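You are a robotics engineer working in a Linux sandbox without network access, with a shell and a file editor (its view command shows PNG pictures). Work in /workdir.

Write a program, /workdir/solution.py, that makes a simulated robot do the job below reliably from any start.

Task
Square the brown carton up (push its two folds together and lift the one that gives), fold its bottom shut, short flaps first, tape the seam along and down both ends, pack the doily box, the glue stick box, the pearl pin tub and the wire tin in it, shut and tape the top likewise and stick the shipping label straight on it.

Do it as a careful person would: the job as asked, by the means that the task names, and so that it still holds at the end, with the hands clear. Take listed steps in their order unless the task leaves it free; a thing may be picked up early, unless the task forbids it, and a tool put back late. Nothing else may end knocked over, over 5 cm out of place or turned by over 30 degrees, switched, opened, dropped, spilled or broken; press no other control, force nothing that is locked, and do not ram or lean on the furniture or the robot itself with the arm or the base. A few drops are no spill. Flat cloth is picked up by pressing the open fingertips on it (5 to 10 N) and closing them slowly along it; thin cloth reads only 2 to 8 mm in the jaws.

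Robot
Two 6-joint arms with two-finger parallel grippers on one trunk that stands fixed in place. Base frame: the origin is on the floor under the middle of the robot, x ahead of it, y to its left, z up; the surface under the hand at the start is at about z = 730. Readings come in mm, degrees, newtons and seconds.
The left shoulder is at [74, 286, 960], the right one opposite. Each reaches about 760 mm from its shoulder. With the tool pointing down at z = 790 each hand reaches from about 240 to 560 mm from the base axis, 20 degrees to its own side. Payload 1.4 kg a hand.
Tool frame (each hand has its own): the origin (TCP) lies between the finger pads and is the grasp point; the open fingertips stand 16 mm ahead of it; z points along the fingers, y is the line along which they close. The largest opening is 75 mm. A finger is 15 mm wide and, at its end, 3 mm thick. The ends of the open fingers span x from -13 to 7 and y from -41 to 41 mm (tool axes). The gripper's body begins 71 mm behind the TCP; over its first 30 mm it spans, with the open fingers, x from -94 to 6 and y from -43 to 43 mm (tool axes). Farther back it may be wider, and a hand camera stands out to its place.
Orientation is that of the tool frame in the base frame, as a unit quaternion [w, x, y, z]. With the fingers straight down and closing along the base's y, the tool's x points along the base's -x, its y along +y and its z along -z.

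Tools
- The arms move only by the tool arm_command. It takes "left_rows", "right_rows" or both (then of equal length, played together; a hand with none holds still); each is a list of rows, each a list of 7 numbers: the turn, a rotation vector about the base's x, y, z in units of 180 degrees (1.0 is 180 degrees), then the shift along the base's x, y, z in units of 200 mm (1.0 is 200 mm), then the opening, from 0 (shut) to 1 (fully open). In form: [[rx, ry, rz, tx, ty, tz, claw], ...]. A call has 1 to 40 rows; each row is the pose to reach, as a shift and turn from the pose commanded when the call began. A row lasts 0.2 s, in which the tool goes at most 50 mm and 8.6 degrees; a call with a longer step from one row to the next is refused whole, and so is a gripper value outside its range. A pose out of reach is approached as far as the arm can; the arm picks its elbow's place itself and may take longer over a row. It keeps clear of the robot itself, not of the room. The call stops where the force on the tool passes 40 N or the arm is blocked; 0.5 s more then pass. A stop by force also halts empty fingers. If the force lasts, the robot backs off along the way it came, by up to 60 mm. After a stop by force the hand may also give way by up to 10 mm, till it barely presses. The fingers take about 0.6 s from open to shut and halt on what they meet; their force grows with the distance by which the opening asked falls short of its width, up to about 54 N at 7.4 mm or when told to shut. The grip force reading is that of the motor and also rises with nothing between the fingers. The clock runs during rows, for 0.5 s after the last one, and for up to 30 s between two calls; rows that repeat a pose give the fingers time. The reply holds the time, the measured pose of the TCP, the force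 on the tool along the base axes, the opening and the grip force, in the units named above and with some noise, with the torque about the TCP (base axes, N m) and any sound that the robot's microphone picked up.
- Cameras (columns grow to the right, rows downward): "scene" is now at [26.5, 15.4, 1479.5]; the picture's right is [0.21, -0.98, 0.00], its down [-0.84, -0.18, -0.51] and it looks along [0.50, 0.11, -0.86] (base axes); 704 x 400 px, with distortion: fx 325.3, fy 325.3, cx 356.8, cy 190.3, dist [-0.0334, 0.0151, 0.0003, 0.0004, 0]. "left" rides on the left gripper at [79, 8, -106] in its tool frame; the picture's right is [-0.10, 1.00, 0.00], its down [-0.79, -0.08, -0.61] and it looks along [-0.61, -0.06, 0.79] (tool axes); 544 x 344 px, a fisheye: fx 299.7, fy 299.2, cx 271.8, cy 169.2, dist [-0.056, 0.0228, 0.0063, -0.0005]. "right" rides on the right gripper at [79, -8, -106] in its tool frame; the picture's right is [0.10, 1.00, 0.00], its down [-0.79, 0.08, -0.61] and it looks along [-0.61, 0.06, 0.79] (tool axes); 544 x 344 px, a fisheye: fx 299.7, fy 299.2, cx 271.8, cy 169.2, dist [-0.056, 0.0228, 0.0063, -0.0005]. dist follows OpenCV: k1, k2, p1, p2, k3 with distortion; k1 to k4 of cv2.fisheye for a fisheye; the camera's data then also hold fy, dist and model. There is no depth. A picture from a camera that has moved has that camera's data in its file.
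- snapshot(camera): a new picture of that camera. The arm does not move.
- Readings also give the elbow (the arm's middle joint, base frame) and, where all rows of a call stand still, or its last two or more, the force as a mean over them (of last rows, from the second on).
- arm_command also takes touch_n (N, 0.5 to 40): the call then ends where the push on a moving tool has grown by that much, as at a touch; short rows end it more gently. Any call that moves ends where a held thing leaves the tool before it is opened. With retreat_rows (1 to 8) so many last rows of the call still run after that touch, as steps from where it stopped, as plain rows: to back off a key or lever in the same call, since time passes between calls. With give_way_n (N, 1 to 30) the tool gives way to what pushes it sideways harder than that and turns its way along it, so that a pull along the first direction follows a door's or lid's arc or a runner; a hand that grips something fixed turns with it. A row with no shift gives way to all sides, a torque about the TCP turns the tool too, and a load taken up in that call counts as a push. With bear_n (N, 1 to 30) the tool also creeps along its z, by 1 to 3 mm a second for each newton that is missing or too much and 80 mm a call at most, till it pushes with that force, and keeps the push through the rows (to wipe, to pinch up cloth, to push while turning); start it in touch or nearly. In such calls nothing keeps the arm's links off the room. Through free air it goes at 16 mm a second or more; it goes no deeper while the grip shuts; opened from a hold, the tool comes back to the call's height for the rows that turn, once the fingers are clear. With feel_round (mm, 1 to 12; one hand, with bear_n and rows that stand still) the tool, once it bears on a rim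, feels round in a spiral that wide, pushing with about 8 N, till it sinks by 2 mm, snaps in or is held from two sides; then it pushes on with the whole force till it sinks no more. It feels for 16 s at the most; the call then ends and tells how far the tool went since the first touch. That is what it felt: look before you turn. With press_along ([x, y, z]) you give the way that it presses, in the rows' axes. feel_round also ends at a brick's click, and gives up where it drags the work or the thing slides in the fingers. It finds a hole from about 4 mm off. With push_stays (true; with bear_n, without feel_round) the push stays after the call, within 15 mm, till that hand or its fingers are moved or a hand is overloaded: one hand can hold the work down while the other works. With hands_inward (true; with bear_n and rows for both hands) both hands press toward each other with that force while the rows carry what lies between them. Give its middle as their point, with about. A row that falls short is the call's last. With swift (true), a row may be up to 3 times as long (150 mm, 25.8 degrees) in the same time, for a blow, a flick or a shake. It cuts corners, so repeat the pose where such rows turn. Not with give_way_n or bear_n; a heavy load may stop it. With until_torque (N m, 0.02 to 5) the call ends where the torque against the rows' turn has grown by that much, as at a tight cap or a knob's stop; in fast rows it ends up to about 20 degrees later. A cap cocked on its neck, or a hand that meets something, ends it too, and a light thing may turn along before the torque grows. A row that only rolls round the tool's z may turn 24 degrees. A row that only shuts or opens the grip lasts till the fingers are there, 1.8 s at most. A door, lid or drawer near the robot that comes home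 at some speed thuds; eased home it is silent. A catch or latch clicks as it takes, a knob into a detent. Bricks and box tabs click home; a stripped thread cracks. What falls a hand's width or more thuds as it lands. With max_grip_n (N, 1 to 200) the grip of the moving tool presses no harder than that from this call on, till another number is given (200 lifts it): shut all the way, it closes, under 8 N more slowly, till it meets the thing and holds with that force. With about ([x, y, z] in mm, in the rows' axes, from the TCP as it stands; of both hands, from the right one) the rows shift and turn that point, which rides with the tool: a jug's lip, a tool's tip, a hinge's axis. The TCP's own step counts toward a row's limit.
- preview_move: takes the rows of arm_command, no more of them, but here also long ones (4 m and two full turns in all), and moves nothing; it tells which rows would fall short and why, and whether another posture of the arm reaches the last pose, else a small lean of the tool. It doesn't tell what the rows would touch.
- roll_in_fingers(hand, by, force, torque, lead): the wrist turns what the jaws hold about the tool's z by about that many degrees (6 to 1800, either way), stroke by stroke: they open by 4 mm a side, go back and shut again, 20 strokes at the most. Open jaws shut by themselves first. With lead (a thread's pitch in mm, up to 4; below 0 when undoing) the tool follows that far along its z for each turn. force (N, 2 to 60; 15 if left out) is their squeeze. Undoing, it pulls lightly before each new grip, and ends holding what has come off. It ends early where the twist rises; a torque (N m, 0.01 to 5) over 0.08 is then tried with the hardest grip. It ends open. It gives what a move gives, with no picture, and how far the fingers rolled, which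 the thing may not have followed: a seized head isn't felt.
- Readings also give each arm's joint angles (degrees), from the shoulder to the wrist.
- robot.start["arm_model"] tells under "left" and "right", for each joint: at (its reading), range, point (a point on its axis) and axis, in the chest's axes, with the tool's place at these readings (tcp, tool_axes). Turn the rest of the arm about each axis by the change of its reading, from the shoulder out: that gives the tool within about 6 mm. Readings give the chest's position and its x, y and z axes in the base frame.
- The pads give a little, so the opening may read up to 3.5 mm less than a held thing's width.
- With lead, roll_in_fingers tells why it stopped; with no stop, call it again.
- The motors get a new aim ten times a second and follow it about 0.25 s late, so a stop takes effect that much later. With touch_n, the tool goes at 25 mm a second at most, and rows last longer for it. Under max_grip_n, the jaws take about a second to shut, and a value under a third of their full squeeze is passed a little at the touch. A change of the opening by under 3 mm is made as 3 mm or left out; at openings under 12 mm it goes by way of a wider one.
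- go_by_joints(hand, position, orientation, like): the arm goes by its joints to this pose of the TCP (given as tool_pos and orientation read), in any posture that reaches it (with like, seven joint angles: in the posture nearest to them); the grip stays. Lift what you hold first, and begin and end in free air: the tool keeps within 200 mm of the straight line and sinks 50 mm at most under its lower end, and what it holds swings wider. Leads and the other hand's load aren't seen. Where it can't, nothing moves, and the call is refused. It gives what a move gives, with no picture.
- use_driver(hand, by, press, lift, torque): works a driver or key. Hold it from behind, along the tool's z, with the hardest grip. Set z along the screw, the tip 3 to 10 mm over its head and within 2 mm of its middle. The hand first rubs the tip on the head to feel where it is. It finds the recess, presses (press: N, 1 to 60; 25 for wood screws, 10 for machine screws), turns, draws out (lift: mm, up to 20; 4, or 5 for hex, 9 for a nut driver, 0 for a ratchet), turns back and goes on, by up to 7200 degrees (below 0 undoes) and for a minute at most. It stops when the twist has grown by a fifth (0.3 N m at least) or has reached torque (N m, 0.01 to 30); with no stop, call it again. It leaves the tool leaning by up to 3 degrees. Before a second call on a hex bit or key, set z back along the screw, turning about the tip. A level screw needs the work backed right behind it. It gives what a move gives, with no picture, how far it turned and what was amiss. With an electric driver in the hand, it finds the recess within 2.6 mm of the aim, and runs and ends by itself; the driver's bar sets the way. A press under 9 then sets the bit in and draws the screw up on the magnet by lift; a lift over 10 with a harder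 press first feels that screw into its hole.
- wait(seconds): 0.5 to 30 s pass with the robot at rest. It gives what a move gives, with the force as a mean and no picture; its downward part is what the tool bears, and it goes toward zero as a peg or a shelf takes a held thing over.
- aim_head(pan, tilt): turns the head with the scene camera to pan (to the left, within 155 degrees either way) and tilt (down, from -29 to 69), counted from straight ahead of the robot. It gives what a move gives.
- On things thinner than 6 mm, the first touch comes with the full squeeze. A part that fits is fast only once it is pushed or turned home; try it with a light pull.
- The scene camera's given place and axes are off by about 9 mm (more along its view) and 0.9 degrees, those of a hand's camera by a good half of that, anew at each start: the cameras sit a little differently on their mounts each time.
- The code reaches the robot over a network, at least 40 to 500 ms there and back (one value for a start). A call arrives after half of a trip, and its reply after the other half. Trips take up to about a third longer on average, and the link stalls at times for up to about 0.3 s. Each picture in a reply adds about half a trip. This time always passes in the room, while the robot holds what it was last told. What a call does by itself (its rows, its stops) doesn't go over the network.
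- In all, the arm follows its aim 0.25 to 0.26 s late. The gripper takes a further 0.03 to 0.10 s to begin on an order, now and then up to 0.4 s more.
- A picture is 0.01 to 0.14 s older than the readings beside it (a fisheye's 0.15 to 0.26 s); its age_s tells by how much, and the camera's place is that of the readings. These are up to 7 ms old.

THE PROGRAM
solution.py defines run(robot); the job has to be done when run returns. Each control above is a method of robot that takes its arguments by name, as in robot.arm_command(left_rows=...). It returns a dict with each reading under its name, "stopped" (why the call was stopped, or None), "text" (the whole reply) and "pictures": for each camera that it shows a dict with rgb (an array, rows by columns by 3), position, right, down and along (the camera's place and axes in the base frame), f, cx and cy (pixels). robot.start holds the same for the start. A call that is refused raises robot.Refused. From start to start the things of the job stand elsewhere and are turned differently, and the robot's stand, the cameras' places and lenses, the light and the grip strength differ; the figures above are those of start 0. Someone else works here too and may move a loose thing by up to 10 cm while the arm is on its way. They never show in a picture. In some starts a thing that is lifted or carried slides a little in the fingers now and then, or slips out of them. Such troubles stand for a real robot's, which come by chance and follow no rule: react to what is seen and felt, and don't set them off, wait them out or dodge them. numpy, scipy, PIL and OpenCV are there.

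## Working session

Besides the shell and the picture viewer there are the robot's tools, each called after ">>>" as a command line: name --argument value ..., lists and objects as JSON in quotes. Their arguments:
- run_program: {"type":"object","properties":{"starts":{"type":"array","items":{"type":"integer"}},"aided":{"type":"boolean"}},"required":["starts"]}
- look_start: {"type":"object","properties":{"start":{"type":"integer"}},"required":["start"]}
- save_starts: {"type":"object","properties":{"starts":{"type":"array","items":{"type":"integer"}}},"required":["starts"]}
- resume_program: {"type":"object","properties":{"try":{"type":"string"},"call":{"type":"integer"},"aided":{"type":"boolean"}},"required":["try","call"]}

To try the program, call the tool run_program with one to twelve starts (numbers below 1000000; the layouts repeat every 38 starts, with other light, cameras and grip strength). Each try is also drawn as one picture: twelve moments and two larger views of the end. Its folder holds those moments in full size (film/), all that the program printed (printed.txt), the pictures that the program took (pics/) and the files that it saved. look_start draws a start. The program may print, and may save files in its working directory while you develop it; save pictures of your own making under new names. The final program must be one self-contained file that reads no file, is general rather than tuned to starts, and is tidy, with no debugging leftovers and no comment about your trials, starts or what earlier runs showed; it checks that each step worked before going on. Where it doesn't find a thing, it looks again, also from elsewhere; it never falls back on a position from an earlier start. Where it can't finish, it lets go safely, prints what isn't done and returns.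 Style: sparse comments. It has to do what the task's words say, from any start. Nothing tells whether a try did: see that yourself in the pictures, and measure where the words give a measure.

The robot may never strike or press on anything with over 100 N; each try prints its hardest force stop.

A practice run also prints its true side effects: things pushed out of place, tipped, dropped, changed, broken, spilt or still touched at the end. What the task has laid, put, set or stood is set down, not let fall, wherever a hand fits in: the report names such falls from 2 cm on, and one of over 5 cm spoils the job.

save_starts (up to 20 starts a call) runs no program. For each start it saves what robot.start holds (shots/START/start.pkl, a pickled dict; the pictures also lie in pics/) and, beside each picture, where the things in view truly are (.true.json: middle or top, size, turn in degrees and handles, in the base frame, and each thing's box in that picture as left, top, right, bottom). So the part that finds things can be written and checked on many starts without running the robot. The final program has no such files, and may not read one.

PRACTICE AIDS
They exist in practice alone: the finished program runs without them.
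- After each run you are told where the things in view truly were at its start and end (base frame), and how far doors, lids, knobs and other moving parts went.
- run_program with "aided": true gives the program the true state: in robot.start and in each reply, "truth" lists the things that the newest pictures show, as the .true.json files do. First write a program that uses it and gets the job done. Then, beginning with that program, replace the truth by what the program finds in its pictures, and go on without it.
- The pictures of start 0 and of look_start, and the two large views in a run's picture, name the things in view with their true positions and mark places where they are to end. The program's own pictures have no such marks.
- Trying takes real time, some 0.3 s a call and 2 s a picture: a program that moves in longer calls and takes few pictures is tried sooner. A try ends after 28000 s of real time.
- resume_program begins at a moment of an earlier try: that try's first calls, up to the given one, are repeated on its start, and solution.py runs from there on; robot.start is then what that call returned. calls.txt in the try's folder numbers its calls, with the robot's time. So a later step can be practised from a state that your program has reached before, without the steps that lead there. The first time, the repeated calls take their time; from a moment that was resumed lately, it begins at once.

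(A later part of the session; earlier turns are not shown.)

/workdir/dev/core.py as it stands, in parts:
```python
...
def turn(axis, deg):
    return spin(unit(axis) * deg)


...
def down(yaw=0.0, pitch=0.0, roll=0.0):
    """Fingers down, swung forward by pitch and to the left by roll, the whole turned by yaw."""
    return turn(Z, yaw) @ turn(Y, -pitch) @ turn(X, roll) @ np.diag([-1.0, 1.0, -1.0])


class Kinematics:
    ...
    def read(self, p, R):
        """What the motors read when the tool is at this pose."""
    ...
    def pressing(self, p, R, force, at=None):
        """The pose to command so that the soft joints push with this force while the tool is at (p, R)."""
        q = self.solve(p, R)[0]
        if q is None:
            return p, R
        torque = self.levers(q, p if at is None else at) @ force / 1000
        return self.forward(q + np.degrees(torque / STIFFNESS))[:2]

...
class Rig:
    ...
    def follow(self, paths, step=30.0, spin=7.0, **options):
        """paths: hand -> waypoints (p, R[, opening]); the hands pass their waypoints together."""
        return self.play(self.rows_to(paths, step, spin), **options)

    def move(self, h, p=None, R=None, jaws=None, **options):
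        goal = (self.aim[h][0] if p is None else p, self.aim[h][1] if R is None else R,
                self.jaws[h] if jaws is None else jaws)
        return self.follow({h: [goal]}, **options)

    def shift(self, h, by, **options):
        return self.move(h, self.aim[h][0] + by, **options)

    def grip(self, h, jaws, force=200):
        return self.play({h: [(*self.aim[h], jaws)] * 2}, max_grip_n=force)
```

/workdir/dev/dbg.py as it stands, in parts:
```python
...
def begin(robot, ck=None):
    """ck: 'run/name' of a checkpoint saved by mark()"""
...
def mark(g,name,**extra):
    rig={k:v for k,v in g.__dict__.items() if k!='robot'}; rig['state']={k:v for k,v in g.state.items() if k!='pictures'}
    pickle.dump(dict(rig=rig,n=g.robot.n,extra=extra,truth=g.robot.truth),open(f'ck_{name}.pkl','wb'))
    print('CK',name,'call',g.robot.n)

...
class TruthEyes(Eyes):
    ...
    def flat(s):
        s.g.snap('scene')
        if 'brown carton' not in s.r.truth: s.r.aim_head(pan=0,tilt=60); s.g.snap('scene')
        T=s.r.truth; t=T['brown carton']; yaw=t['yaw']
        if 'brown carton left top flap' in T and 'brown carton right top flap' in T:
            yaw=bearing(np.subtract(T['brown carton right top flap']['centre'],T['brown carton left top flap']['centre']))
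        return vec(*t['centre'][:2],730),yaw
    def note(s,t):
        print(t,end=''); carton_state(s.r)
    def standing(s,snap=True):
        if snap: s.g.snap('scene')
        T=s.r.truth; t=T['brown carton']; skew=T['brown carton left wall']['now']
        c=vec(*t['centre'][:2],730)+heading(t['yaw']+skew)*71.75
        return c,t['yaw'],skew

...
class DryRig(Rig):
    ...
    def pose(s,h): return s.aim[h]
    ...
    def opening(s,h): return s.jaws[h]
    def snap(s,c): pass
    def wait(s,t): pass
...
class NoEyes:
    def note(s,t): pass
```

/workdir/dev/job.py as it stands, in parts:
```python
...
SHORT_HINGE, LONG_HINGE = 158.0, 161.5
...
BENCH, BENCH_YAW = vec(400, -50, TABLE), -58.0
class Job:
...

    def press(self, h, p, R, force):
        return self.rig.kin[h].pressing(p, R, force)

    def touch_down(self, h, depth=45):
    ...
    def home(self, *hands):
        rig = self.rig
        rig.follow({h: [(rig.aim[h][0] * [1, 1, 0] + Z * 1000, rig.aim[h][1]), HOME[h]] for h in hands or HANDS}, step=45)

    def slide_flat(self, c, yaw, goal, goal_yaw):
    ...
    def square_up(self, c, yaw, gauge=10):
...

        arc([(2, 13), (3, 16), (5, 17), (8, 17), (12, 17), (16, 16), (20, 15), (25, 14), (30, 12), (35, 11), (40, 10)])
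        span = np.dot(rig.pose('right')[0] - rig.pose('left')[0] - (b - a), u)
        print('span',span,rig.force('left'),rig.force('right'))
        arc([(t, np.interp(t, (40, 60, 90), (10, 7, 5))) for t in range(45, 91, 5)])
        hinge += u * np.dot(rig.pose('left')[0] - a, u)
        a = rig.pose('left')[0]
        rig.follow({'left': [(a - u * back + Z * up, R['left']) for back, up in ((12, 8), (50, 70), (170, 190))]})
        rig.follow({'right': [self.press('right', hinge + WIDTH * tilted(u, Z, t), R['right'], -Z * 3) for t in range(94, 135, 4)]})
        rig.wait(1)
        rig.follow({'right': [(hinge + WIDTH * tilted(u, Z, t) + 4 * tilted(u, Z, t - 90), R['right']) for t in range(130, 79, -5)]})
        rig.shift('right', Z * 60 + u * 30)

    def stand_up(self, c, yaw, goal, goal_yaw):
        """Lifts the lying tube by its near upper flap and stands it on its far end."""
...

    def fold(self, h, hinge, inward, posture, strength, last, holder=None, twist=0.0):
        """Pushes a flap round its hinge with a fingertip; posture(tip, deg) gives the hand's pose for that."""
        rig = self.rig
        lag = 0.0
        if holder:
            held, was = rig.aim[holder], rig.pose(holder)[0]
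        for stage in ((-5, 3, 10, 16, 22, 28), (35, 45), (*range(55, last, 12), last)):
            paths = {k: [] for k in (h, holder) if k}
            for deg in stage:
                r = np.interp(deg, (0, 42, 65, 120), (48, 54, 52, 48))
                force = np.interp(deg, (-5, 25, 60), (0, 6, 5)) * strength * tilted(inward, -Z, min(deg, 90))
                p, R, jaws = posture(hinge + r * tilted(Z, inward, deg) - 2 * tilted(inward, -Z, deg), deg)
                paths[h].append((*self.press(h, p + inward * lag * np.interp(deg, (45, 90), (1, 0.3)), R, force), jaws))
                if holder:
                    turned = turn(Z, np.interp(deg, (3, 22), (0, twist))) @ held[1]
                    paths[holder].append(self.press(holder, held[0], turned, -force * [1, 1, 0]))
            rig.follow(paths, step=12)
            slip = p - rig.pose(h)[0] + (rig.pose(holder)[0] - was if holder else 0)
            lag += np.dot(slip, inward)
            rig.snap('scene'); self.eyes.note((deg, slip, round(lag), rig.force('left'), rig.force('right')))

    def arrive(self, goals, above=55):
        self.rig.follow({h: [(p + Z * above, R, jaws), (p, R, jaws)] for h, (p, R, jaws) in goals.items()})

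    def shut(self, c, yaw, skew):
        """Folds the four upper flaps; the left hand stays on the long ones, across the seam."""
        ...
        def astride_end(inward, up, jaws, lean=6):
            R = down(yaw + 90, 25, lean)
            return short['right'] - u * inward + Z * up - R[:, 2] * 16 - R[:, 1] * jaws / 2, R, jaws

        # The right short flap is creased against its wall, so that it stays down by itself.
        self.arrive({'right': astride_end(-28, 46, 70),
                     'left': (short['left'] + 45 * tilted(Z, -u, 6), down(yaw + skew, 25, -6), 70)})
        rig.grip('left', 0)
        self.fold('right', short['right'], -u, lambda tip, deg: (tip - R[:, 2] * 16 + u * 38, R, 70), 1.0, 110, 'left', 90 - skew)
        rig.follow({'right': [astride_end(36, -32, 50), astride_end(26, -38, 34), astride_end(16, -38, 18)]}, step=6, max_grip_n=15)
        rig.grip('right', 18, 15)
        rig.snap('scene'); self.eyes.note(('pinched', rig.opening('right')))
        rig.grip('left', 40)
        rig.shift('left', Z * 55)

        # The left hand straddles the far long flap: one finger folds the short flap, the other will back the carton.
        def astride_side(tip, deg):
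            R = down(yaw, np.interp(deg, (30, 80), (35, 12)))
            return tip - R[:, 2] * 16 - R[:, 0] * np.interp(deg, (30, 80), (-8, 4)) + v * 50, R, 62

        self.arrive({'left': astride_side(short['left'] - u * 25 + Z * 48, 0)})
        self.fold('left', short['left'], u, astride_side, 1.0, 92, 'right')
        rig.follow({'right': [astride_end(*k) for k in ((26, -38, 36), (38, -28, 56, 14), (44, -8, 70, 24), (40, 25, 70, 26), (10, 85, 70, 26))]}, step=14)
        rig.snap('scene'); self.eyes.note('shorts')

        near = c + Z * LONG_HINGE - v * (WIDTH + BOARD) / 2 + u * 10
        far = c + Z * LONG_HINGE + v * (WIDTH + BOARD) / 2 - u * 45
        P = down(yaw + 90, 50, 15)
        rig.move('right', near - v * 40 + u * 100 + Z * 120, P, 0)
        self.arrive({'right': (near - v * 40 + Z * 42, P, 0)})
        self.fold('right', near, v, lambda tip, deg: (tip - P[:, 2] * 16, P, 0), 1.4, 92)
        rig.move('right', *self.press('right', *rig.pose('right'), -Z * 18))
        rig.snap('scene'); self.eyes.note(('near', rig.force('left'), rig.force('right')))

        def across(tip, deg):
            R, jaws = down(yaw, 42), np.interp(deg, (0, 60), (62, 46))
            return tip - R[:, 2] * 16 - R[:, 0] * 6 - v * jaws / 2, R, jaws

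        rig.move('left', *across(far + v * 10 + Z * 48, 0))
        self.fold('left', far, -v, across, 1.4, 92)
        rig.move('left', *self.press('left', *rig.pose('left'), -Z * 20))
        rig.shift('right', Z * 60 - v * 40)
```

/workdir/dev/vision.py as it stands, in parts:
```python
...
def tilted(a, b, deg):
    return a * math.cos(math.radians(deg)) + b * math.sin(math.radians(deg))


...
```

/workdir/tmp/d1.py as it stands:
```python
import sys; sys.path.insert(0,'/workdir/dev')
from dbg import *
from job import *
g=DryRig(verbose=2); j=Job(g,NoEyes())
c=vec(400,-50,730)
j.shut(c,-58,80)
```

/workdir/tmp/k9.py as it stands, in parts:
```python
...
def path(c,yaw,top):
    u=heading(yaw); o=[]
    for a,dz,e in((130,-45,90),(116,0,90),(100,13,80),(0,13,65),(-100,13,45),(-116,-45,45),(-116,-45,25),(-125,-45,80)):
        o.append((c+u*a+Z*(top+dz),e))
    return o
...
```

View /workdir/tmp/a.png

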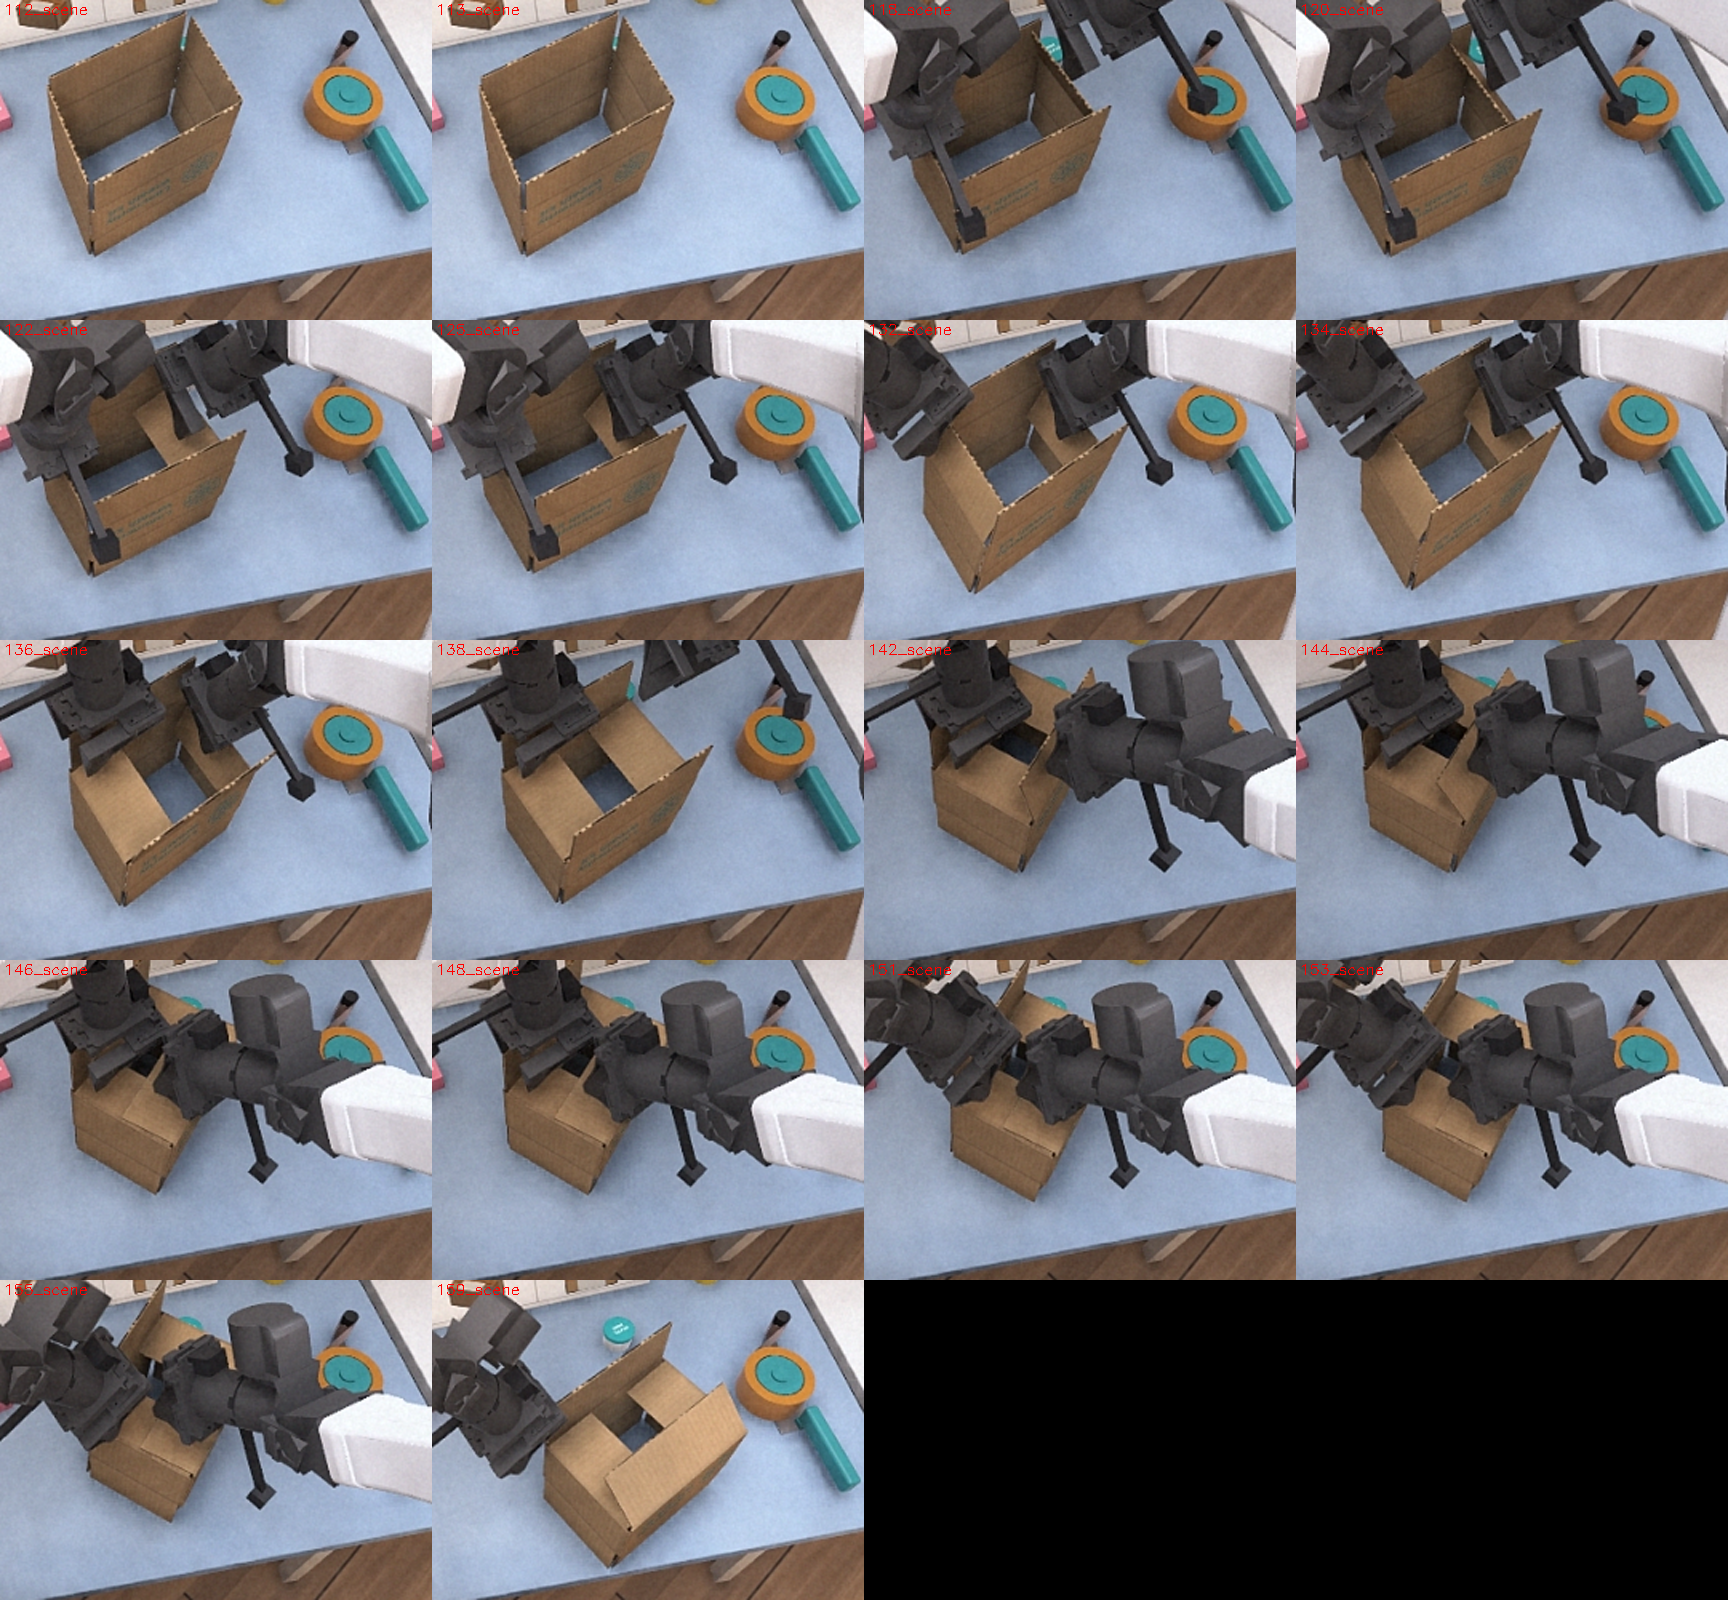

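```bash
cd /workdir; python3 - <<'EOF'
p='/workdir/dev/job.py'; s=open(p).read()
s=s.replace("for t in range(94, 135, 4)]})","for t in range(94, 151, 4)]})")
s=s.replace("for t in range(130, 79, -5)]})","for t in range(145, 84, -5)]})")
s=s.replace("near = c + Z * LONG_HINGE - v * (WIDTH + BOARD) / 2 + u * 10","near = c + Z * LONG_HINGE - v * (WIDTH + BOARD) / 2 - u * 22")
s=s.replace("far = c + Z * LONG_HINGE + v * (WIDTH + BOARD) / 2 - u * 45","far = c + Z * LONG_HINGE + v * (WIDTH + BOARD) / 2 - u * 70")
s=s.replace("near - v * 40 + u * 100 + Z * 120","near - v * 40 + u * 130 + Z * 120")
open(p,'w').write(s)
EOF
python3 tmp/d1.py | sed -n '15,28p'
cat > solution.py <<'EOF'
import sys; sys.path.insert(0,'/workdir/dev')
from dbg import *
from job import *
def run(robot):
    robot,g,ex=begin(robot,'048/cal'); robot.quiet=2; robot.strict=True
    e=TruthEyes(g); j=Job(g,e)
    try:
        j.slide_flat(*e.flat(),vec(380,-20,730),-88); e.note('slid')
        j.square_up(*e.flat()); e.note('squared'); j.home('right')
        mark(g,'squared')
        j.stand_up(*e.flat(),BENCH,BENCH_YAW); j.home(); g.snap('scene'); e.note('stood')
        mark(g,'stood')
        c,yaw,skew=e.standing(); e.note((c,yaw,skew))
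        j.shut(c,yaw,skew); j.home('right')
        g.snap('scene'); e.note('rest'); mark(g,'shut')
    except Halt: g.snap('scene')
EOF
```

```text
   shut:162 < <module>:6 {'r': 30} gap 69 plate 147
   arrive:125 < shut:163 {'r': 29} gap 99 plate 69
   fold:119 < shut:164 {'r': 31} gap 39 plate 74
   fold:119 < shut:164 {'r': 39} gap 46 plate 81
   fold:119 < shut:164 {'r': 38} gap 20 plate 66
   shut:165 < <module>:6 {'r': 37} gap 31 plate 37
   shut:172 < <module>:6 {'l': 34} gap 53 plate 146
   fold:119 < shut:173 {'l': 62} gap 49 plate 115
   fold:119 < shut:173 {'l': 61} gap 56 plate 116
   fold:119 < shut:173 {'l': 56} gap 34 plate 97
   shut:174 < <module>:6 {'l': 54} gap 33 plate 73
   shut:175 < <module>:6 {'r': 37} gap 54 plate 51
```

>>> resume_program --try "runs/048_start2" --call 60 --aided true

```text
start 2: the program ran to its end; ended at 190 s after 73 calls; force stops 0; side effects: kit carton back bottom is still touched; picture: runs/051_start2/film.png
truly, at the start (base frame, mm): brown carton middle [386.0, 0.0, 732.0], turned -88.0 degrees; doily box middle [496.0, 194.0, 746.0], turned -64.0 degrees; brown carton inside top [347.0, -1.0, 803.0], turned -88.0 degrees; glue stick box middle [346.0, 247.0, 741.0], turned -36.0 degrees; pearl pin tub middle [630.0, -142.0, 747.0], turned 127.0 degrees; wire tin middle [788.0, -315.0, 743.0], turned 159.0 degrees; shipping label middle [539.0, 330.0, 805.0], turned -91.0 degrees; doily ruffle middle [202.0, 558.0, 769.0], turned -16.0 degrees; doily ruffle middle [285.0, 574.0, 769.0], turned 31.0 degrees; doily ruffle middle [186.0, 643.0, 769.0], turned -157.0 degrees; doily ruffle middle [268.0, 659.0, 769.0], turned -110.0 degrees; ribbon bow middle [390.0, 595.0, 762.0],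 turned 101.0 degrees; teal tape gun middle [497.0, -400.0, 759.0], turned 16.0 degrees; pick board middle [277.0, 617.0, 743.0], turned -79.0 degrees; doily ruffle middle [351.0, 675.0, 769.0], turned -63.0 degrees; brown carton right bottom flap middle [315.0, -173.0, 734.0], turned to -0.0 degrees (shut 90.0, open 0.0)
truly, at the end (base frame, mm): brown carton middle [282.0, -175.0, 846.0], turned -55.0 degrees; doily box middle [496.0, 194.0, 746.0], turned -64.0 degrees; brown carton inside top [340.0, -134.0, 886.0], turned -55.0 degrees; glue stick box middle [346.0, 247.0, 741.0], turned -36.0 degrees; pearl pin tub middle [630.0, -142.0, 747.0], turned 127.0 degrees; wire tin middle [788.0, -315.0, 743.0], turned 159.0 degrees; shipping label middle [539.0, 330.0, 805.0], turned -91.0 degrees; brown carton left wall middle [280.0, -48.0, 846.0], turned to 92.6 degrees (shut 90.0, open 0.0); brown carton left bottom flap middle [302.0, -76.0, 892.0], turned to 84.4 degrees (shut 90.0, open 0.0); brown carton left top flap middle [280.0, -48.0, 769.0], turned to 0.0 degrees (shut 90.0, open 0.0); brown carton back wall middle [395.0, -87.0, 846.0], turned to 87.4 degrees (shut 90.0, open 0.0); brown carton back bottom flap middle [396.0, -87.0, 928.0], turned to -1.5 degrees (shut 90.0, open 0.0); brown carton back top flap middle [394.0, -88.0, 765.0], turned to 2.9 degrees (shut 90.0, open 0.0); brown carton front bottom flap middle [304.0, -160.0, 915.0], turned to 49.6 degrees (shut 90.0, open 0.0); brown carton right bottom flap middle [375.0, -187.0, 883.0], turned to 99.1 degrees (shut 90.0, open 0.0); brown carton front top flap middle [284.0, -173.0, 765.0], turned to 5.1 degrees (shut 90.0, open 0.0)
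truly, parts that move: brown carton right bottom flap turns from 90 (shut) to 0 (open) degrees: -0 at the start, -0 to 164 on the way, 99.1 at the end; brown carton back bottom flap turns from 90 (shut) to 0 (open) degrees: 0 at the start, -5.6 to 4.8 on the way, -1.5 at the end; brown carton left wall turns from 90 (shut) to 0 (open) degrees: 2 at the start, 2 to 135.1 on the way, 92.6 at the end; brown carton back wall turns from 90 (shut) to 0 (open) degrees: 178 at the start, 45 to 178 on the way, 87.4 at the end; brown carton left top flap turns from 90 (shut) to 0 (open) degrees: 0 at the start, 0 to 0 on the way, 0 at the end; brown carton back top flap turns from 90 (shut) to 0 (open) degrees: 0 at the start, 0 to 16.8 on the way, 2.9 at the end; brown carton front top flap turns from 90 (shut) to 0 (open) degrees: 0 at the start, 0 to 14.8 on the way, 5.1 at the end; brown carton left bottom flap turns from 90 (shut) to 0 (open) degrees: 0 at the start, -5.4 to 96.6 on the way, 84.4 at the end
74749894)} [370.5  93.6 745.8] [ 394.5 -265.5  750.5] 359.98052162211997
span -29.341401359878603 [-1.   8.3  2.5] [ 4.7 -9.6  2.6]
squared   T c[377, 3, 732] y-87 t0 lw=82
CK squared call 79
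[-1.   1.3 10.2]
stood   T c[336, -81, 846] y-57 t90 lw=81
CK stood call 89
(array([401.5, -51.8, 730. ]), -57.0, 81.0)   T c[336, -81, 846] y-57 t90 lw=81
(28, array([0.8, 3.4, 1.7]), 2, array([-0.7,  2.6,  3.8]), array([ 3.4, -3.9,  1.1]))   T c[333, -82, 847] y-60 t90 lbf=-3 lw=90 rbf=20
(45, array([0.4, 4.9, 2.2]), 6, array([-0.4,  1.7,  0.8]), array([ 4.5, -3.9,  2.6]))   T c[333, -82, 847] y-60 t90 lbf=-3 lw=90 rbf=39
(110, array([1.5, 5.3, 0.4]), 10, array([-2.5,  2.4, -0.3]), array([-0.1, -0.4,  5.3]))   T c[333, -82, 846] y-59 t90 lbf=-3 lw=90 rbf=113
('pinched', 28.5)   T c[338, -90, 847] y-59 t90 lbf=-5 lw=90 rbf=152
(28, array([ 4.5, -2.6,  0.5]), 5, array([-3.6,  5.2,  2.9]), array([ 5.2, -4.5, -0.5]))   T c[319, -103, 856] y-49 t89 lbf=14 lw=80 rbf=164
(45, array([ 16.7, -16.9,   5.2]), 28, array([-9. , 10.1,  2. ]), array([ 5.2, -6.2, -1.2]))   T c[324, -109, 853] y-49 t89 lbf=15 lw=80 rbf=164
(92, array([ 18.8, -19.4, -13.1]), 54, array([ 0.9,  4. , 25.4]), array([ 3. , -4.8,  0.9]))   T c[329, -114, 846] y-50 t90 fbf=-13 lbf=60 lw=80 rbf=164
shorts   T c[329, -124, 846] y-53 t90 fbf=-2 lbf=82 lw=87 rbf=108
(28, array([ 1.7,  1.7, -1. ]), 2, array([3.7, 4.5, 8.8]), array([-6.6, -4.7,  2. ]))   T c[370, -113, 858] y-46 t96 btf=12 fbf=20 lbf=97 lw=87 rbf=99
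(45, array([ 3.2, -0.8,  1.2]), 5, array([2.7, 2.9, 5.4]), array([-5.7, -6.1,  6.7]))   T c[374, -110, 855] y-46 t96 bbf=2 btf=17 fbf=36 lbf=94 lw=87 rbf=99
(92, array([-1. , -5.4, -4.7]), 1, array([-0.8,  1.6,  3.6]), array([-1.2, -1.1,  7.9]))   T c[370, -115, 846] y-45 t90 btf=12 fbf=90 ftf=4 lbf=92 lw=87 rbf=99
('near', array([-1.1,  1.7,  4.5]), array([ 1.2, -0.2, 15.6]))   T c[370, -115, 846] y-45 t90 btf=12 fbf=90 ftf=4 lbf=92 lw=87 rbf=99
(28, array([16.6,  4.5,  5.6]), -16, array([3.9, 0.9, 1.7]), array([ 0. , -0.5, 15.5]))   T c[354, -134, 844] y-43 t89 bbf=5 fbf=90 ftf=14 lbf=90 lw=87 rbf=99
(45, array([ 6.5, -9.2,  9.1]), -17, array([1.4, 0.9, 0. ]), array([-0.5,  0.2, 15.1]))   T c[354, -134, 844] y-43 t89 bbf=2 fbf=90 ftf=14 lbf=90 lw=87 rbf=99
(92, array([ -2. , -14.9,   7.4]), -7, array([0.8, 5.1, 5.6]), array([-0.2, -1.8, 14.9]))   T c[353, -135, 844] y-43 t89 fbf=90 ftf=15 lbf=90 lw=87 rbf=99
rest   T c[282, -175, 846] y-55 t90 btf=3 fbf=50 ftf=5 lbf=84 lw=93 rbf=99
CK shut call 133
```

```bash
cd /workdir; python3 - <<'EOF'
p='/workdir/dev/job.py'; s=open(p).read()
s=s.replace("for t in range(94, 151, 4)]})","for t in range(94, 135, 4)]})")
s=s.replace("for t in range(145, 84, -5)]})","for t in range(130, 79, -5)]})")
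s=s.replace('''    def press(self, h, p, R, force):
        return self.rig.kin[h].pressing(p, R, force)
''','''    def press(self, h, p, R, force, at=None):
        return self.rig.kin[h].pressing(p, R, force, at)
''')
s=s.replace("r = np.interp(deg, (0, 42, 65, 120), (48, 54, 52, 48))","r = np.interp(deg, (0, 65, 120), (52, 51, 48))")
s=s.replace("tilted(inward, -Z, min(deg, 90))","tilted(inward, -Z, min(deg + 15, 90))")
s=s.replace("paths[holder].append(self.press(holder, held[0], turned, -force * [1, 1, 0]))","paths[holder].append(self.press(holder, held[0], turned, -force * [1, 1, 0], p))")
s=s.replace('''        rig.grip('left', 40)
        rig.shift('left', Z * 55)
''','''        rig.follow({'right': [astride_end(*k) for k in ((26, -38, 36), (38, -28, 56), (44, -8, 70), (44, 25, 70), (30, 95, 70))]}, step=14)
        self.arrive({'right': (c + Z * (LONG_HINGE + 45) - v * (WIDTH + BOARD) / 2 + u * 55, down(yaw, -10), 70)})
        rig.grip('right', 0)
        rig.snap('scene'); self.eyes.note(('both', rig.opening('right')))
        rig.grip('left', 40)
        rig.shift('left', Z * 55)
''')
s=s.replace('''        rig.follow({'right': [astride_end(*k) for k in ((26, -38, 36), (38, -28, 56, 14), (44, -8, 70, 24), (40, 25, 70, 26), (10, 85, 70, 26))]}, step=14)
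''','''        rig.grip('right', 40)
        rig.shift('right', Z * 60)
''')
s=s.replace("rig.move('right', near - v * 40 + u * 130 + Z * 120, P, 0)\n","rig.move('right', near - v * 50 + u * 70 + Z * 110, P, 0)\n")
s=s.replace("*rig.pose('right'), -Z * 18","*rig.pose('right'), -Z * 13").replace("*rig.pose('left'), -Z * 20","*rig.pose('left'), -Z * 18")
open(p,'w').write(s)
EOF
python3 tmp/d1.py | sed -n '7,24p'
cat > solution.py <<'EOF'
import sys; sys.path.insert(0,'/workdir/dev')
from dbg import *
from job import *
def run(robot):
    robot,g,ex=begin(robot,'049/stood'); robot.quiet=2; robot.strict=True
    e=TruthEyes(g); j=Job(g,e)
    try:
        c,yaw,skew=e.standing(); e.note((c,yaw,skew))
        j.shut(c,yaw,skew); j.home('right')
        g.snap('scene'); e.note('rest'); mark(g,'shut')
    except Halt: g.snap('scene')
EOF
```

```text
   shut:144 < <module>:6 {'r': 58} gap 84 plate 166
   shut:146 < <module>:6 {'r': 29} gap 80 plate 165
   arrive:125 < shut:147 {'r': 6} gap 30 plate 160
   shut:148 < <module>:6 {'r': 18} gap 40 plate 174
   shut:150 < <module>:6 {'l': 33} gap 40 plate 128
   shut:151 < <module>:6 {'l': 20} gap 56 plate 137
   arrive:125 < shut:158 {'l': 25} gap 69 plate 124
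   fold:119 < shut:159 {'l': 55, 'r': 17} gap 83 plate 127
   fold:119 < shut:159 {'l': 49, 'r': 17} gap 82 plate 136
   fold:119 < shut:159 {'l': 25, 'r': 18} gap 61 plate 148
   shut:160 < <module>:6 {'r': 18} gap 61 plate 173
   shut:161 < <module>:6 {'r': 5} gap 56 plate 173
   shut:167 < <module>:6 {'r': 8} gap 62 plate 137
   arrive:125 < shut:168 {'r': 29} gap 99 plate 69
   fold:119 < shut:169 {'r': 31} gap 46 plate 76
   fold:119 < shut:169 {'r': 40} gap 48 plate 78
   fold:119 < shut:169 {'r': 39} gap 19 plate 67
   shut:170 < <module>:6 {'r': 38} gap 26 plate 47
```

```bash
cd /workdir; sed -i 's/+ u \* 55, down(yaw, -10), 70)/+ u * 55, down(yaw, 0), 70)/' dev/job.py; python3 tmp/d1.py | sed -n '7,20p'
```

```text
   shut:144 < <module>:6 {'r': 58} gap 84 plate 166
   shut:146 < <module>:6 {'r': 29} gap 80 plate 165
   arrive:125 < shut:147 {'r': 7} gap 15 plate 155
   shut:148 < <module>:6 {'r': 19} gap 35 plate 169
   shut:150 < <module>:6 {'l': 33} gap 35 plate 128
   shut:151 < <module>:6 {'l': 20} gap 45 plate 137
   arrive:125 < shut:158 {'l': 25} gap 50 plate 124
   fold:119 < shut:159 {'l': 55, 'r': 19} gap 72 plate 127
   fold:119 < shut:159 {'l': 49, 'r': 19} gap 71 plate 135
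   fold:119 < shut:159 {'l': 25, 'r': 19} gap 53 plate 147
   shut:160 < <module>:6 {'r': 19} gap 53 plate 168
   shut:161 < <module>:6 {'r': 6} gap 55 plate 168
   shut:167 < <module>:6 {'r': 10} gap 63 plate 137
   arrive:125 < shut:168 {'r': 29} gap 99 plate 69
```

>>> resume_program --try "runs/049_start2" --call 89 --aided true

```text
start 2: the program ran to its end; ended at 193 s after 45 calls; force stops 1, the hardest at 42 N; side effects: kit carton left bottom is still touched; kit carton back bottom is still touched; kit carton front bottom is still touched; picture: runs/052_start2/film.png
truly, at the start (base frame, mm): brown carton middle [386.0, 0.0, 732.0], turned -88.0 degrees; doily box middle [496.0, 194.0, 746.0], turned -64.0 degrees; brown carton inside top [347.0, -1.0, 803.0], turned -88.0 degrees; glue stick box middle [346.0, 247.0, 741.0], turned -36.0 degrees; pearl pin tub middle [630.0, -142.0, 747.0], turned 127.0 degrees; wire tin middle [788.0, -315.0, 743.0], turned 159.0 degrees; shipping label middle [539.0, 330.0, 805.0], turned -91.0 degrees; doily ruffle middle [202.0, 558.0, 769.0], turned -16.0 degrees; doily ruffle middle [285.0, 574.0, 769.0], turned 31.0 degrees; doily ruffle middle [186.0, 643.0, 769.0], turned -157.0 degrees; doily ruffle middle [268.0, 659.0, 769.0], turned -110.0 degrees; ribbon bow middle [390.0, 595.0, 762.0], turned 101.0 degrees; teal tape gun middle [497.0, -400.0, 759.0], turned 16.0 degrees; pick board middle [277.0, 617.0, 743.0], turned -79.0 degrees; doily ruffle middle [351.0, 675.0, 769.0], turned -63.0 degrees; brown carton right bottom flap middle [315.0, -173.0, 734.0], turned to -0.0 degrees (shut 90.0, open 0.0)
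truly, at the end (base frame, mm): brown carton middle [390.0, -84.0, 846.0], turned -33.0 degrees; doily box middle [496.0, 194.0, 746.0], turned -64.0 degrees; brown carton inside top [429.0, -24.0, 886.0], turned -33.0 degrees; glue stick box middle [346.0, 247.0, 741.0], turned -36.0 degrees; pearl pin tub middle [630.0, -142.0, 747.0], turned 127.0 degrees; wire tin middle [788.0, -315.0, 743.0], turned 159.0 degrees; shipping label middle [539.0, 330.0, 805.0], turned -91.0 degrees; brown carton left bottom flap middle [372.0, 13.0, 902.0], turned to 67.3 degrees (shut 90.0, open 0.0); brown carton back bottom flap middle [467.0, 32.0, 928.0], turned to 6.8 degrees (shut 90.0, open 0.0); brown carton front bottom flap middle [391.0, -82.0, 928.0], turned to 3.7 degrees (shut 90.0, open 0.0); brown carton back wall middle [470.0, 35.0, 846.0], turned to 90.8 degrees (shut 90.0, open 0.0); brown carton left wall middle [345.0, 32.0, 846.0], turned to 89.2 degrees (shut 90.0, open 0.0); brown carton front top flap middle [390.0, -83.0, 765.0], turned to 1.0 degrees (shut 90.0, open 0.0); brown carton right bottom flap middle [486.0, -61.0, 897.0], turned to 76.0 degrees (shut 90.0, open 0.0); brown carton left top flap middle [345.0, 32.0, 769.0], turned to 0.0 degrees (shut 90.0, open 0.0); brown carton back top flap middle [470.0, 36.0, 765.0], turned to -0.2 degrees (shut 90.0, open 0.0)
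truly, parts that move: brown carton right bottom flap turns from 90 (shut) to 0 (open) degrees: -0 at the start, -0 to 144.6 on the way, 76 at the end; brown carton front bottom flap turns from 90 (shut) to 0 (open) degrees: 0.3 at the start, -0.3 to 8.5 on the way, 3.7 at the end; brown carton left bottom flap turns from 90 (shut) to 0 (open) degrees: 0 at the start, -5.4 to 99.8 on the way, 67.3 at the end; brown carton left wall turns from 90 (shut) to 0 (open) degrees: 79.3 at the start, 77.6 to 90.8 on the way, 89.2 at the end; brown carton right wall turns from 90 (shut) to 0 (open) degrees: 79.3 at the start, 77.6 to 90.8 on the way, 90.8 at the end; brown carton back bottom flap turns from 90 (shut) to 0 (open) degrees: -0.8 at the start, -1.6 to 7.2 on the way, 6.8 at the end; brown carton back wall turns from 90 (shut) to 0 (open) degrees: 100.7 at the start, 89.2 to 102.4 on the way, 90.8 at the end; brown carton left top flap turns from 90 (shut) to 0 (open) degrees: 0 at the start, 0 to 0 on the way, 0 at the end
(array([404.8, -52.9, 730. ]), -58.0, 79.3)   T c[338, -79, 846] y-58 t90 lw=79
(28, array([2.1, 2.4, 0.2]), 1, array([-3.8,  6.2, -1.6]), array([ 2.1, -2.8,  4.2]))   T c[336, -83, 846] y-60 t90 lbf=-3 lw=88 rbf=22
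(45, array([2.6, 1.6, 0.3]), 1, array([-0.4,  1.6,  0.9]), array([ 3.9, -1.2,  5.6]))   T c[335, -83, 846] y-60 t90 lbf=-3 lw=89 rbf=42
(110, array([1.8, 3. , 0.4]), 2, array([-1.3,  0.9,  1. ]), array([0.3, 1.2, 4.2]))   T c[335, -83, 846] y-60 t90 lbf=-4 lw=89 rbf=110
('pinched', 33.8)   T c[340, -90, 847] y-60 t90 lbf=-5 lw=89 rbf=145
('both', 2.7)   T c[341, -89, 847] y-59 t90 lbf=-5 lw=88 rbf=76
(28, array([ 2.4, -3.3,  2.7]), 4, array([-4. ,  5. ,  1.1]), array([-0.5, -4.5, -1.9]))   T c[338, -91, 847] y-58 t90 bbf=-2 lbf=21 lw=87 rbf=76
(45, array([ 3.8, -4. ,  3.8]), 9, array([-4.1,  5.5,  1.8]), array([ 2.7, -2.6,  0.3]))   T c[338, -92, 847] y-58 t90 bbf=-2 lbf=41 lw=87 rbf=76
(92, array([ 6.5, -9.4, -0.8]), 21, array([1.1, 0.1, 8.6]), array([-1.2, -2.6, -1.6]))   T c[340, -95, 847] y-59 t90 lbf=91 lw=87 rbf=76
shorts   T c[341, -96, 846] y-59 t90 lbf=93 lw=87 rbf=76
(28, array([ 9.9,  7.7, 10.2]), 12, array([1.4, 3.1, 5.7]), array([-5.1, -3.8, -1.1]))   T c[369, -103, 847] y-50 t90 btf=5 fbf=8 lbf=95 lw=87 rbf=76
(45, array([12.3,  9. , 22.6]), 28, array([4.2, 4.7, 2.1]), array([-6.3, -5.1,  1.1]))   T c[380, -96, 846] y-50 t90 bbf=5 btf=6 fbf=7 lbf=97 lw=88 rbf=76
(92, array([11.8,  0.1,  8.6]), 38, array([8.4, 9.3, 1.1]), array([-10.7,  -9.9,  15.2]))   T c[399, -79, 842] y-50 t88 bbf=7 ftf=-23 lbf=100 lw=89 rbf=76
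('near', array([6. , 8.3, 4.1]), array([-2.9, -5.9, 17. ]))   T c[397, -81, 843] y-50 t88 bbf=7 ftf=-19 lbf=100 lw=89 rbf=76
(28, array([-11.5, -23. ,   6.4]), 22, array([12.1, 10.3,  3. ]), array([-7.8, -9.1, 10.6]))   T c[386, -89, 846] y-38 t90 bbf=5 fbf=8 lbf=63 lw=91 rbf=76
(45, array([-14.7, -28.2,   2.1]), 49, array([14.3, 16.2,  8.2]), array([-10.8, -15.6,  15.4]))   T c[386, -90, 846] y-35 t90 bbf=5 fbf=8 ftf=5 lbf=64 lw=91 rbf=76
  #133 arm_  L [415.2  63.4 921.6] F[-0.9  4.3  3.7] o46.0 g1.5  stopped in row 9 (left hand): the force on the tool passed its limit at 42 N (the readings are from after the stop); the commanded pose is now the measured one {'stops so far': '1, the hardest at 42 N'}
```

```bash
cd /workdir; python3 - <<'EOF'
p='/workdir/dev/job.py'; s=open(p).read()
s=s.replace("astride_end(16, -38, 18)]}, step=6, max_grip_n=15)\n        rig.grip('right', 18, 15)","astride_end(16, -38, 18)]}, step=6, max_grip_n=200)\n        rig.wait(1.5)")
open(p,'w').write(s)
EOF
```

```text
(no output)
```

>>> resume_program --try "runs/049_start2" --call 89 --aided true

```text
start 2: the program ran to its end; ended at 195 s after 45 calls; force stops 1, the hardest at 48 N; side effects: kit carton left bottom is still touched; kit carton back bottom is still touched; kit carton front bottom is still touched; picture: runs/053_start2/film.png
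truly, at the start (base frame, mm): brown carton middle [386.0, 0.0, 732.0], turned -88.0 degrees; doily box middle [496.0, 194.0, 746.0], turned -64.0 degrees; brown carton inside top [347.0, -1.0, 803.0], turned -88.0 degrees; glue stick box middle [346.0, 247.0, 741.0], turned -36.0 degrees; pearl pin tub middle [630.0, -142.0, 747.0], turned 127.0 degrees; wire tin middle [788.0, -315.0, 743.0], turned 159.0 degrees; shipping label middle [539.0, 330.0, 805.0], turned -91.0 degrees; doily ruffle middle [202.0, 558.0, 769.0], turned -16.0 degrees; doily ruffle middle [285.0, 574.0, 769.0], turned 31.0 degrees; doily ruffle middle [186.0, 643.0, 769.0], turned -157.0 degrees; doily ruffle middle [268.0, 659.0, 769.0], turned -110.0 degrees; ribbon bow middle [390.0, 595.0, 762.0], turned 101.0 degrees; teal tape gun middle [497.0, -400.0, 759.0], turned 16.0 degrees; pick board middle [277.0, 617.0, 743.0], turned -79.0 degrees; doily ruffle middle [351.0, 675.0, 769.0], turned -63.0 degrees; brown carton right bottom flap middle [315.0, -173.0, 734.0], turned to -0.0 degrees (shut 90.0, open 0.0)
truly, at the end (base frame, mm): brown carton middle [394.0, -83.0, 846.0], turned -29.0 degrees; doily box middle [496.0, 194.0, 746.0], turned -64.0 degrees; brown carton inside top [428.0, -21.0, 886.0], turned -29.0 degrees; glue stick box middle [346.0, 247.0, 741.0], turned -36.0 degrees; pearl pin tub middle [630.0, -142.0, 747.0], turned 127.0 degrees; wire tin middle [788.0, -315.0, 743.0], turned 159.0 degrees; shipping label middle [539.0, 330.0, 805.0], turned -91.0 degrees; brown carton left bottom flap middle [368.0, 12.0, 903.0], turned to 65.4 degrees (shut 90.0, open 0.0); brown carton back bottom flap middle [462.0, 38.0, 928.0], turned to 7.0 degrees (shut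 90.0, open 0.0); brown carton front bottom flap middle [395.0, -82.0, 927.0], turned to 3.4 degrees (shut 90.0, open 0.0); brown carton left wall middle [340.0, 28.0, 846.0], turned to 89.3 degrees (shut 90.0, open 0.0); brown carton back wall middle [464.0, 42.0, 846.0], turned to 90.7 degrees (shut 90.0, open 0.0); brown carton front top flap middle [397.0, -78.0, 765.0], turned to 8.3 degrees (shut 90.0, open 0.0); brown carton right bottom flap middle [487.0, -52.0, 888.0], turned to 90.0 degrees (shut 90.0, open 0.0); brown carton left top flap middle [340.0, 29.0, 769.0], turned to 0.0 degrees (shut 90.0, open 0.0); brown carton back top flap middle [465.0, 42.0, 765.0], turned to 0.2 degrees (shut 90.0, open 0.0)
truly, parts that move: brown carton right bottom flap turns from 90 (shut) to 0 (open) degrees: -0 at the start, -0 to 159.4 on the way, 90 at the end; brown carton front bottom flap turns from 90 (shut) to 0 (open) degrees: 0.3 at the start, -0.1 to 10.4 on the way, 3.4 at the end; brown carton left bottom flap turns from 90 (shut) to 0 (open) degrees: 0 at the start, -5 to 96.5 on the way, 65.4 at the end; brown carton left wall turns from 90 (shut) to 0 (open) degrees: 79.3 at the start, 77.6 to 92.6 on the way, 89.3 at the end; brown carton right wall turns from 90 (shut) to 0 (open) degrees: 79.3 at the start, 77.6 to 92.6 on the way, 92.3 at the end; brown carton back bottom flap turns from 90 (shut) to 0 (open) degrees: -0.8 at the start, -0.8 to 9 on the way, 7 at the end; brown carton back wall turns from 90 (shut) to 0 (open) degrees: 100.7 at the start, 87.4 to 102.4 on the way, 90.7 at the end; brown carton left top flap turns from 90 (shut) to 0 (open) degrees: 0 at the start, 0 to 0 on the way, 0 at the end
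(array([404.8, -52.9, 730. ]), -58.0, 79.3)   T c[338, -79, 846] y-58 t90 lw=79
(28, array([2.1, 1.8, 0.1]), 0, array([-4.3,  6.5, -0.1]), array([ 4.3, -1.5,  4.9]))   T c[336, -83, 846] y-60 t90 lbf=-4 lw=89 rbf=22
(45, array([2.4, 1.6, 0. ]), 0, array([-2.7,  3.4, -0.5]), array([ 5. , -1.2,  4.4]))   T c[336, -83, 846] y-60 t90 lbf=-4 lw=89 rbf=42
(110, array([ 2.3,  2.7, -0.4]), 1, array([ 1.4, -0.7,  2.8]), array([0.8, 1.5, 4.3]))   T c[335, -84, 846] y-60 t90 lbf=-4 lw=89 rbf=109
('pinched', 18.1)   T c[339, -86, 846] y-59 t90 lbf=-4 lw=88 rbf=159
('both', 2.7)   T c[340, -87, 846] y-59 t90 lbf=-5 lw=88 rbf=90
(28, array([ 3.3, -3.5,  5. ]), 5, array([-3.4,  4.7,  1.1]), array([ 2.7, -4. , -3. ]))   T c[337, -89, 847] y-58 t90 lbf=22 lw=87 rbf=90
(45, array([ 5.5, -5.2,  5.8]), 12, array([-5.5,  6.3,  1. ]), array([ 2. , -3.2, -0.9]))   T c[338, -90, 847] y-58 t90 lbf=42 lw=87 rbf=90
(92, array([ 7. , -8.6, -1.6]), 23, array([-0.1,  2. ,  6.7]), array([ 0.4, -1.8,  0.4]))   T c[338, -92, 847] y-59 t90 lbf=90 lw=87 rbf=90
shorts   T c[339, -93, 846] y-59 t90 lbf=93 lw=87 rbf=90
(28, array([9.1, 8.4, 9.3]), 12, array([3.8, 1.1, 4.8]), array([-4.7, -3.6, -0.8]))   T c[368, -101, 846] y-50 t90 bbf=2 btf=4 fbf=8 lbf=95 lw=87 rbf=90
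(45, array([13.5, 10.4, 22.4]), 29, array([4. , 3.5, 5. ]), array([-6.3, -4.9,  1.2]))   T c[379, -97, 847] y-48 t90 bbf=6 btf=10 fbf=7 lbf=95 lw=87 rbf=90
(92, array([11.5,  1. ,  8.6]), 39, array([7.2, 9. , 1.8]), array([-8.5, -8.9, 16.5]))   T c[400, -78, 843] y-48 t88 bbf=9 ftf=-22 lbf=96 lw=87 rbf=90
('near', array([6. , 7.2, 4.6]), array([-4.4, -4.7, 16.7]))   T c[399, -80, 843] y-48 t88 bbf=9 ftf=-19 lbf=96 lw=87 rbf=90
(28, array([-13.4, -22.9,   6. ]), 23, array([13.1, 10.3,  3. ]), array([ -8.1, -10.8,  11.8]))   T c[388, -89, 846] y-40 t86 fbf=10 lbf=60 lw=93 rbf=90
(45, array([ -5.3, -32.9,   8.2]), 45, array([12.5, 21.1,  3.3]), array([-12.1, -19.7,  15.4]))   T c[388, -91, 843] y-31 t89 bbf=2 fbf=10 ftf=17 lbf=60 lw=92 rbf=90
  #133 arm_  L [404.2  68.7 920. ] F[0.1 3.8 3.2] o45.8 g0.7  stopped in row 9 (left hand): the force on the tool passed its limit at 48 N (the readings are from after the stop); the commanded pose is now the measured one {'stops so far': '1, the hardest at 48 N'}
```

```bash
cd /workdir; python3 - <<'EOF'
p='/workdir/dev/job.py'; s=open(p).read()
s=s.replace("def fold(self, h, hinge, inward, posture, strength, last, holder=None, twist=0.0):","def fold(self, h, hinge, inward, posture, last, holder, long=False, twist=0.0):")
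a=s.index("        lag = 0.0\n"); b=s.index("    def arrive(")
s=s[:a]+'''        lag = 0.0
        held, was = rig.aim[holder], rig.pose(holder)[0]
        for stage in ((-5, 3, 10, 16, 22, 28), (35, 45), (*range(55, last, 12), last)):
            paths = {h: [], holder: []}
            for deg in stage:
                if long:
                    tip = inward * 49 * math.sin(math.radians(deg)) + Z * np.interp(deg, (25, 45, 60, 90, 95), (57, 46, 33, 0, -4))
                else:
                    tip = np.interp(deg, (0, 65, 120), (52, 51, 48)) * tilted(Z, inward, deg)
                force = np.interp(deg, (-5, 25, 60), (0, 8, 7.5) if long else (0, 6, 5)) * tilted(inward, -Z, min(deg + (0 if long else 15), 90))
                p, R, jaws = posture(hinge + tip - 2 * tilted(inward, -Z, deg), deg)
                paths[h].append((*self.press(h, p + inward * lag * np.interp(deg, (45, 90), (1, 0.3)), R, force), jaws))
                turned = turn(Z, np.interp(deg, (3, 22), (0, twist))) @ held[1]
                paths[holder].append(self.press(holder, held[0], turned, -force * [1, 1, 0], p))
            rig.follow(paths, step=12)
            slip = p - rig.pose(h)[0] + rig.pose(holder)[0] - was
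            lag += np.dot(slip, inward)
            rig.snap('scene'); self.eyes.note((deg, slip, round(lag), rig.force('left'), rig.force('right')))

'''+s[b:]
s=s.replace("R, 70), 1.0, 110, 'left', 90 - skew)","R, 70), 110, 'left', twist=90 - skew)")
s=s.replace("astride_side, 1.0, 92, 'right')","astride_side, 92, 'right')")
a=s.index("        near = c + Z * LONG_HINGE - v * (WIDTH + BOARD) / 2 - u * 22")
s=s[:a]+'''        along = float(np.clip(np.dot(rig.pose('left')[0] - c, u), -65, -30))
        near, far = (c + Z * LONG_HINGE + v * side * (WIDTH + BOARD) / 2 + u * along for side in (-1, 1))
        print('along', along)

        def corner(tip, deg):
            R = down(yaw, 0, 45)
            return tip - R[:, 2] * 16 - R[:, 1] * 36, R, 72

        rig.move('right', *corner(near - v * 45 + u * 80 + Z * 115, 0))
        self.arrive({'right': corner(near - v * 22 + Z * 57, 0)}, 30)
        self.fold('right', near, v, corner, 93, 'left', long=True)
        rig.move('right', *self.press('right', *rig.pose('right'), -Z * 12 + v))
        rig.snap('scene'); self.eyes.note(('near', rig.force('left'), rig.force('right')))

        def closed(tip, deg):
            R = down(yaw, 40)
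            return tip - R[:, 2] * 16 - R[:, 0] * 4 - v * 2, R, 0

        p, R = rig.pose('left')
        rig.follow({'left': [(p, R), (p + Z * 55, R), (far + Z * 105 + v * 10, down(yaw, 30), 62),
                             closed(far + v * 28 + Z * 90, 0), closed(far + v * 24 + Z * 57, 0)]}, step=20)
        self.fold('left', far, -v, closed, 93, 'right', long=True)
        rig.wait(2)
        rig.follow({'left': [closed(far - v * back + Z * up, 0) for back, up in ((40, 25), (20, 55), (-10, 120))],
                    'right': [corner(near + v * back + Z * up, 0) for back, up in ((40, 25), (20, 55), (-10, 120))]}, step=14)
'''
open(p,'w').write(s)
EOF
python3 tmp/d1.py | sed -n '18,40p'; sed -i "s/j.home('right')/j.home()/" solution.py
```

```text
along -56.93551037410957
   shut:173 < <module>:6 {'r': 15} gap 66 plate 105
   arrive:126 < shut:174 {'r': 17} gap 93 plate 56
   fold:120 < shut:175 {'r': 18, 'l': 24} gap 28 plate 63
   fold:120 < shut:175 {'r': 18, 'l': 24} gap 36 plate 57
   fold:120 < shut:175 {'r': 19, 'l': 25} gap 42 plate 56
   shut:176 < <module>:6 {'r': 23} gap 74 plate 38
   shut:184 < <module>:6 {'l': 13} gap 92 plate 173
   fold:120 < shut:186 {'l': 55, 'r': 22} gap 104 plate 38
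   fold:120 < shut:186 {'l': 53, 'r': 22} gap 114 plate 42
   fold:120 < shut:186 {'l': 57, 'r': 22} gap 91 plate 38
   shut:188 < <module>:6 {'l': 42, 'r': 18} gap 52 plate 47
```

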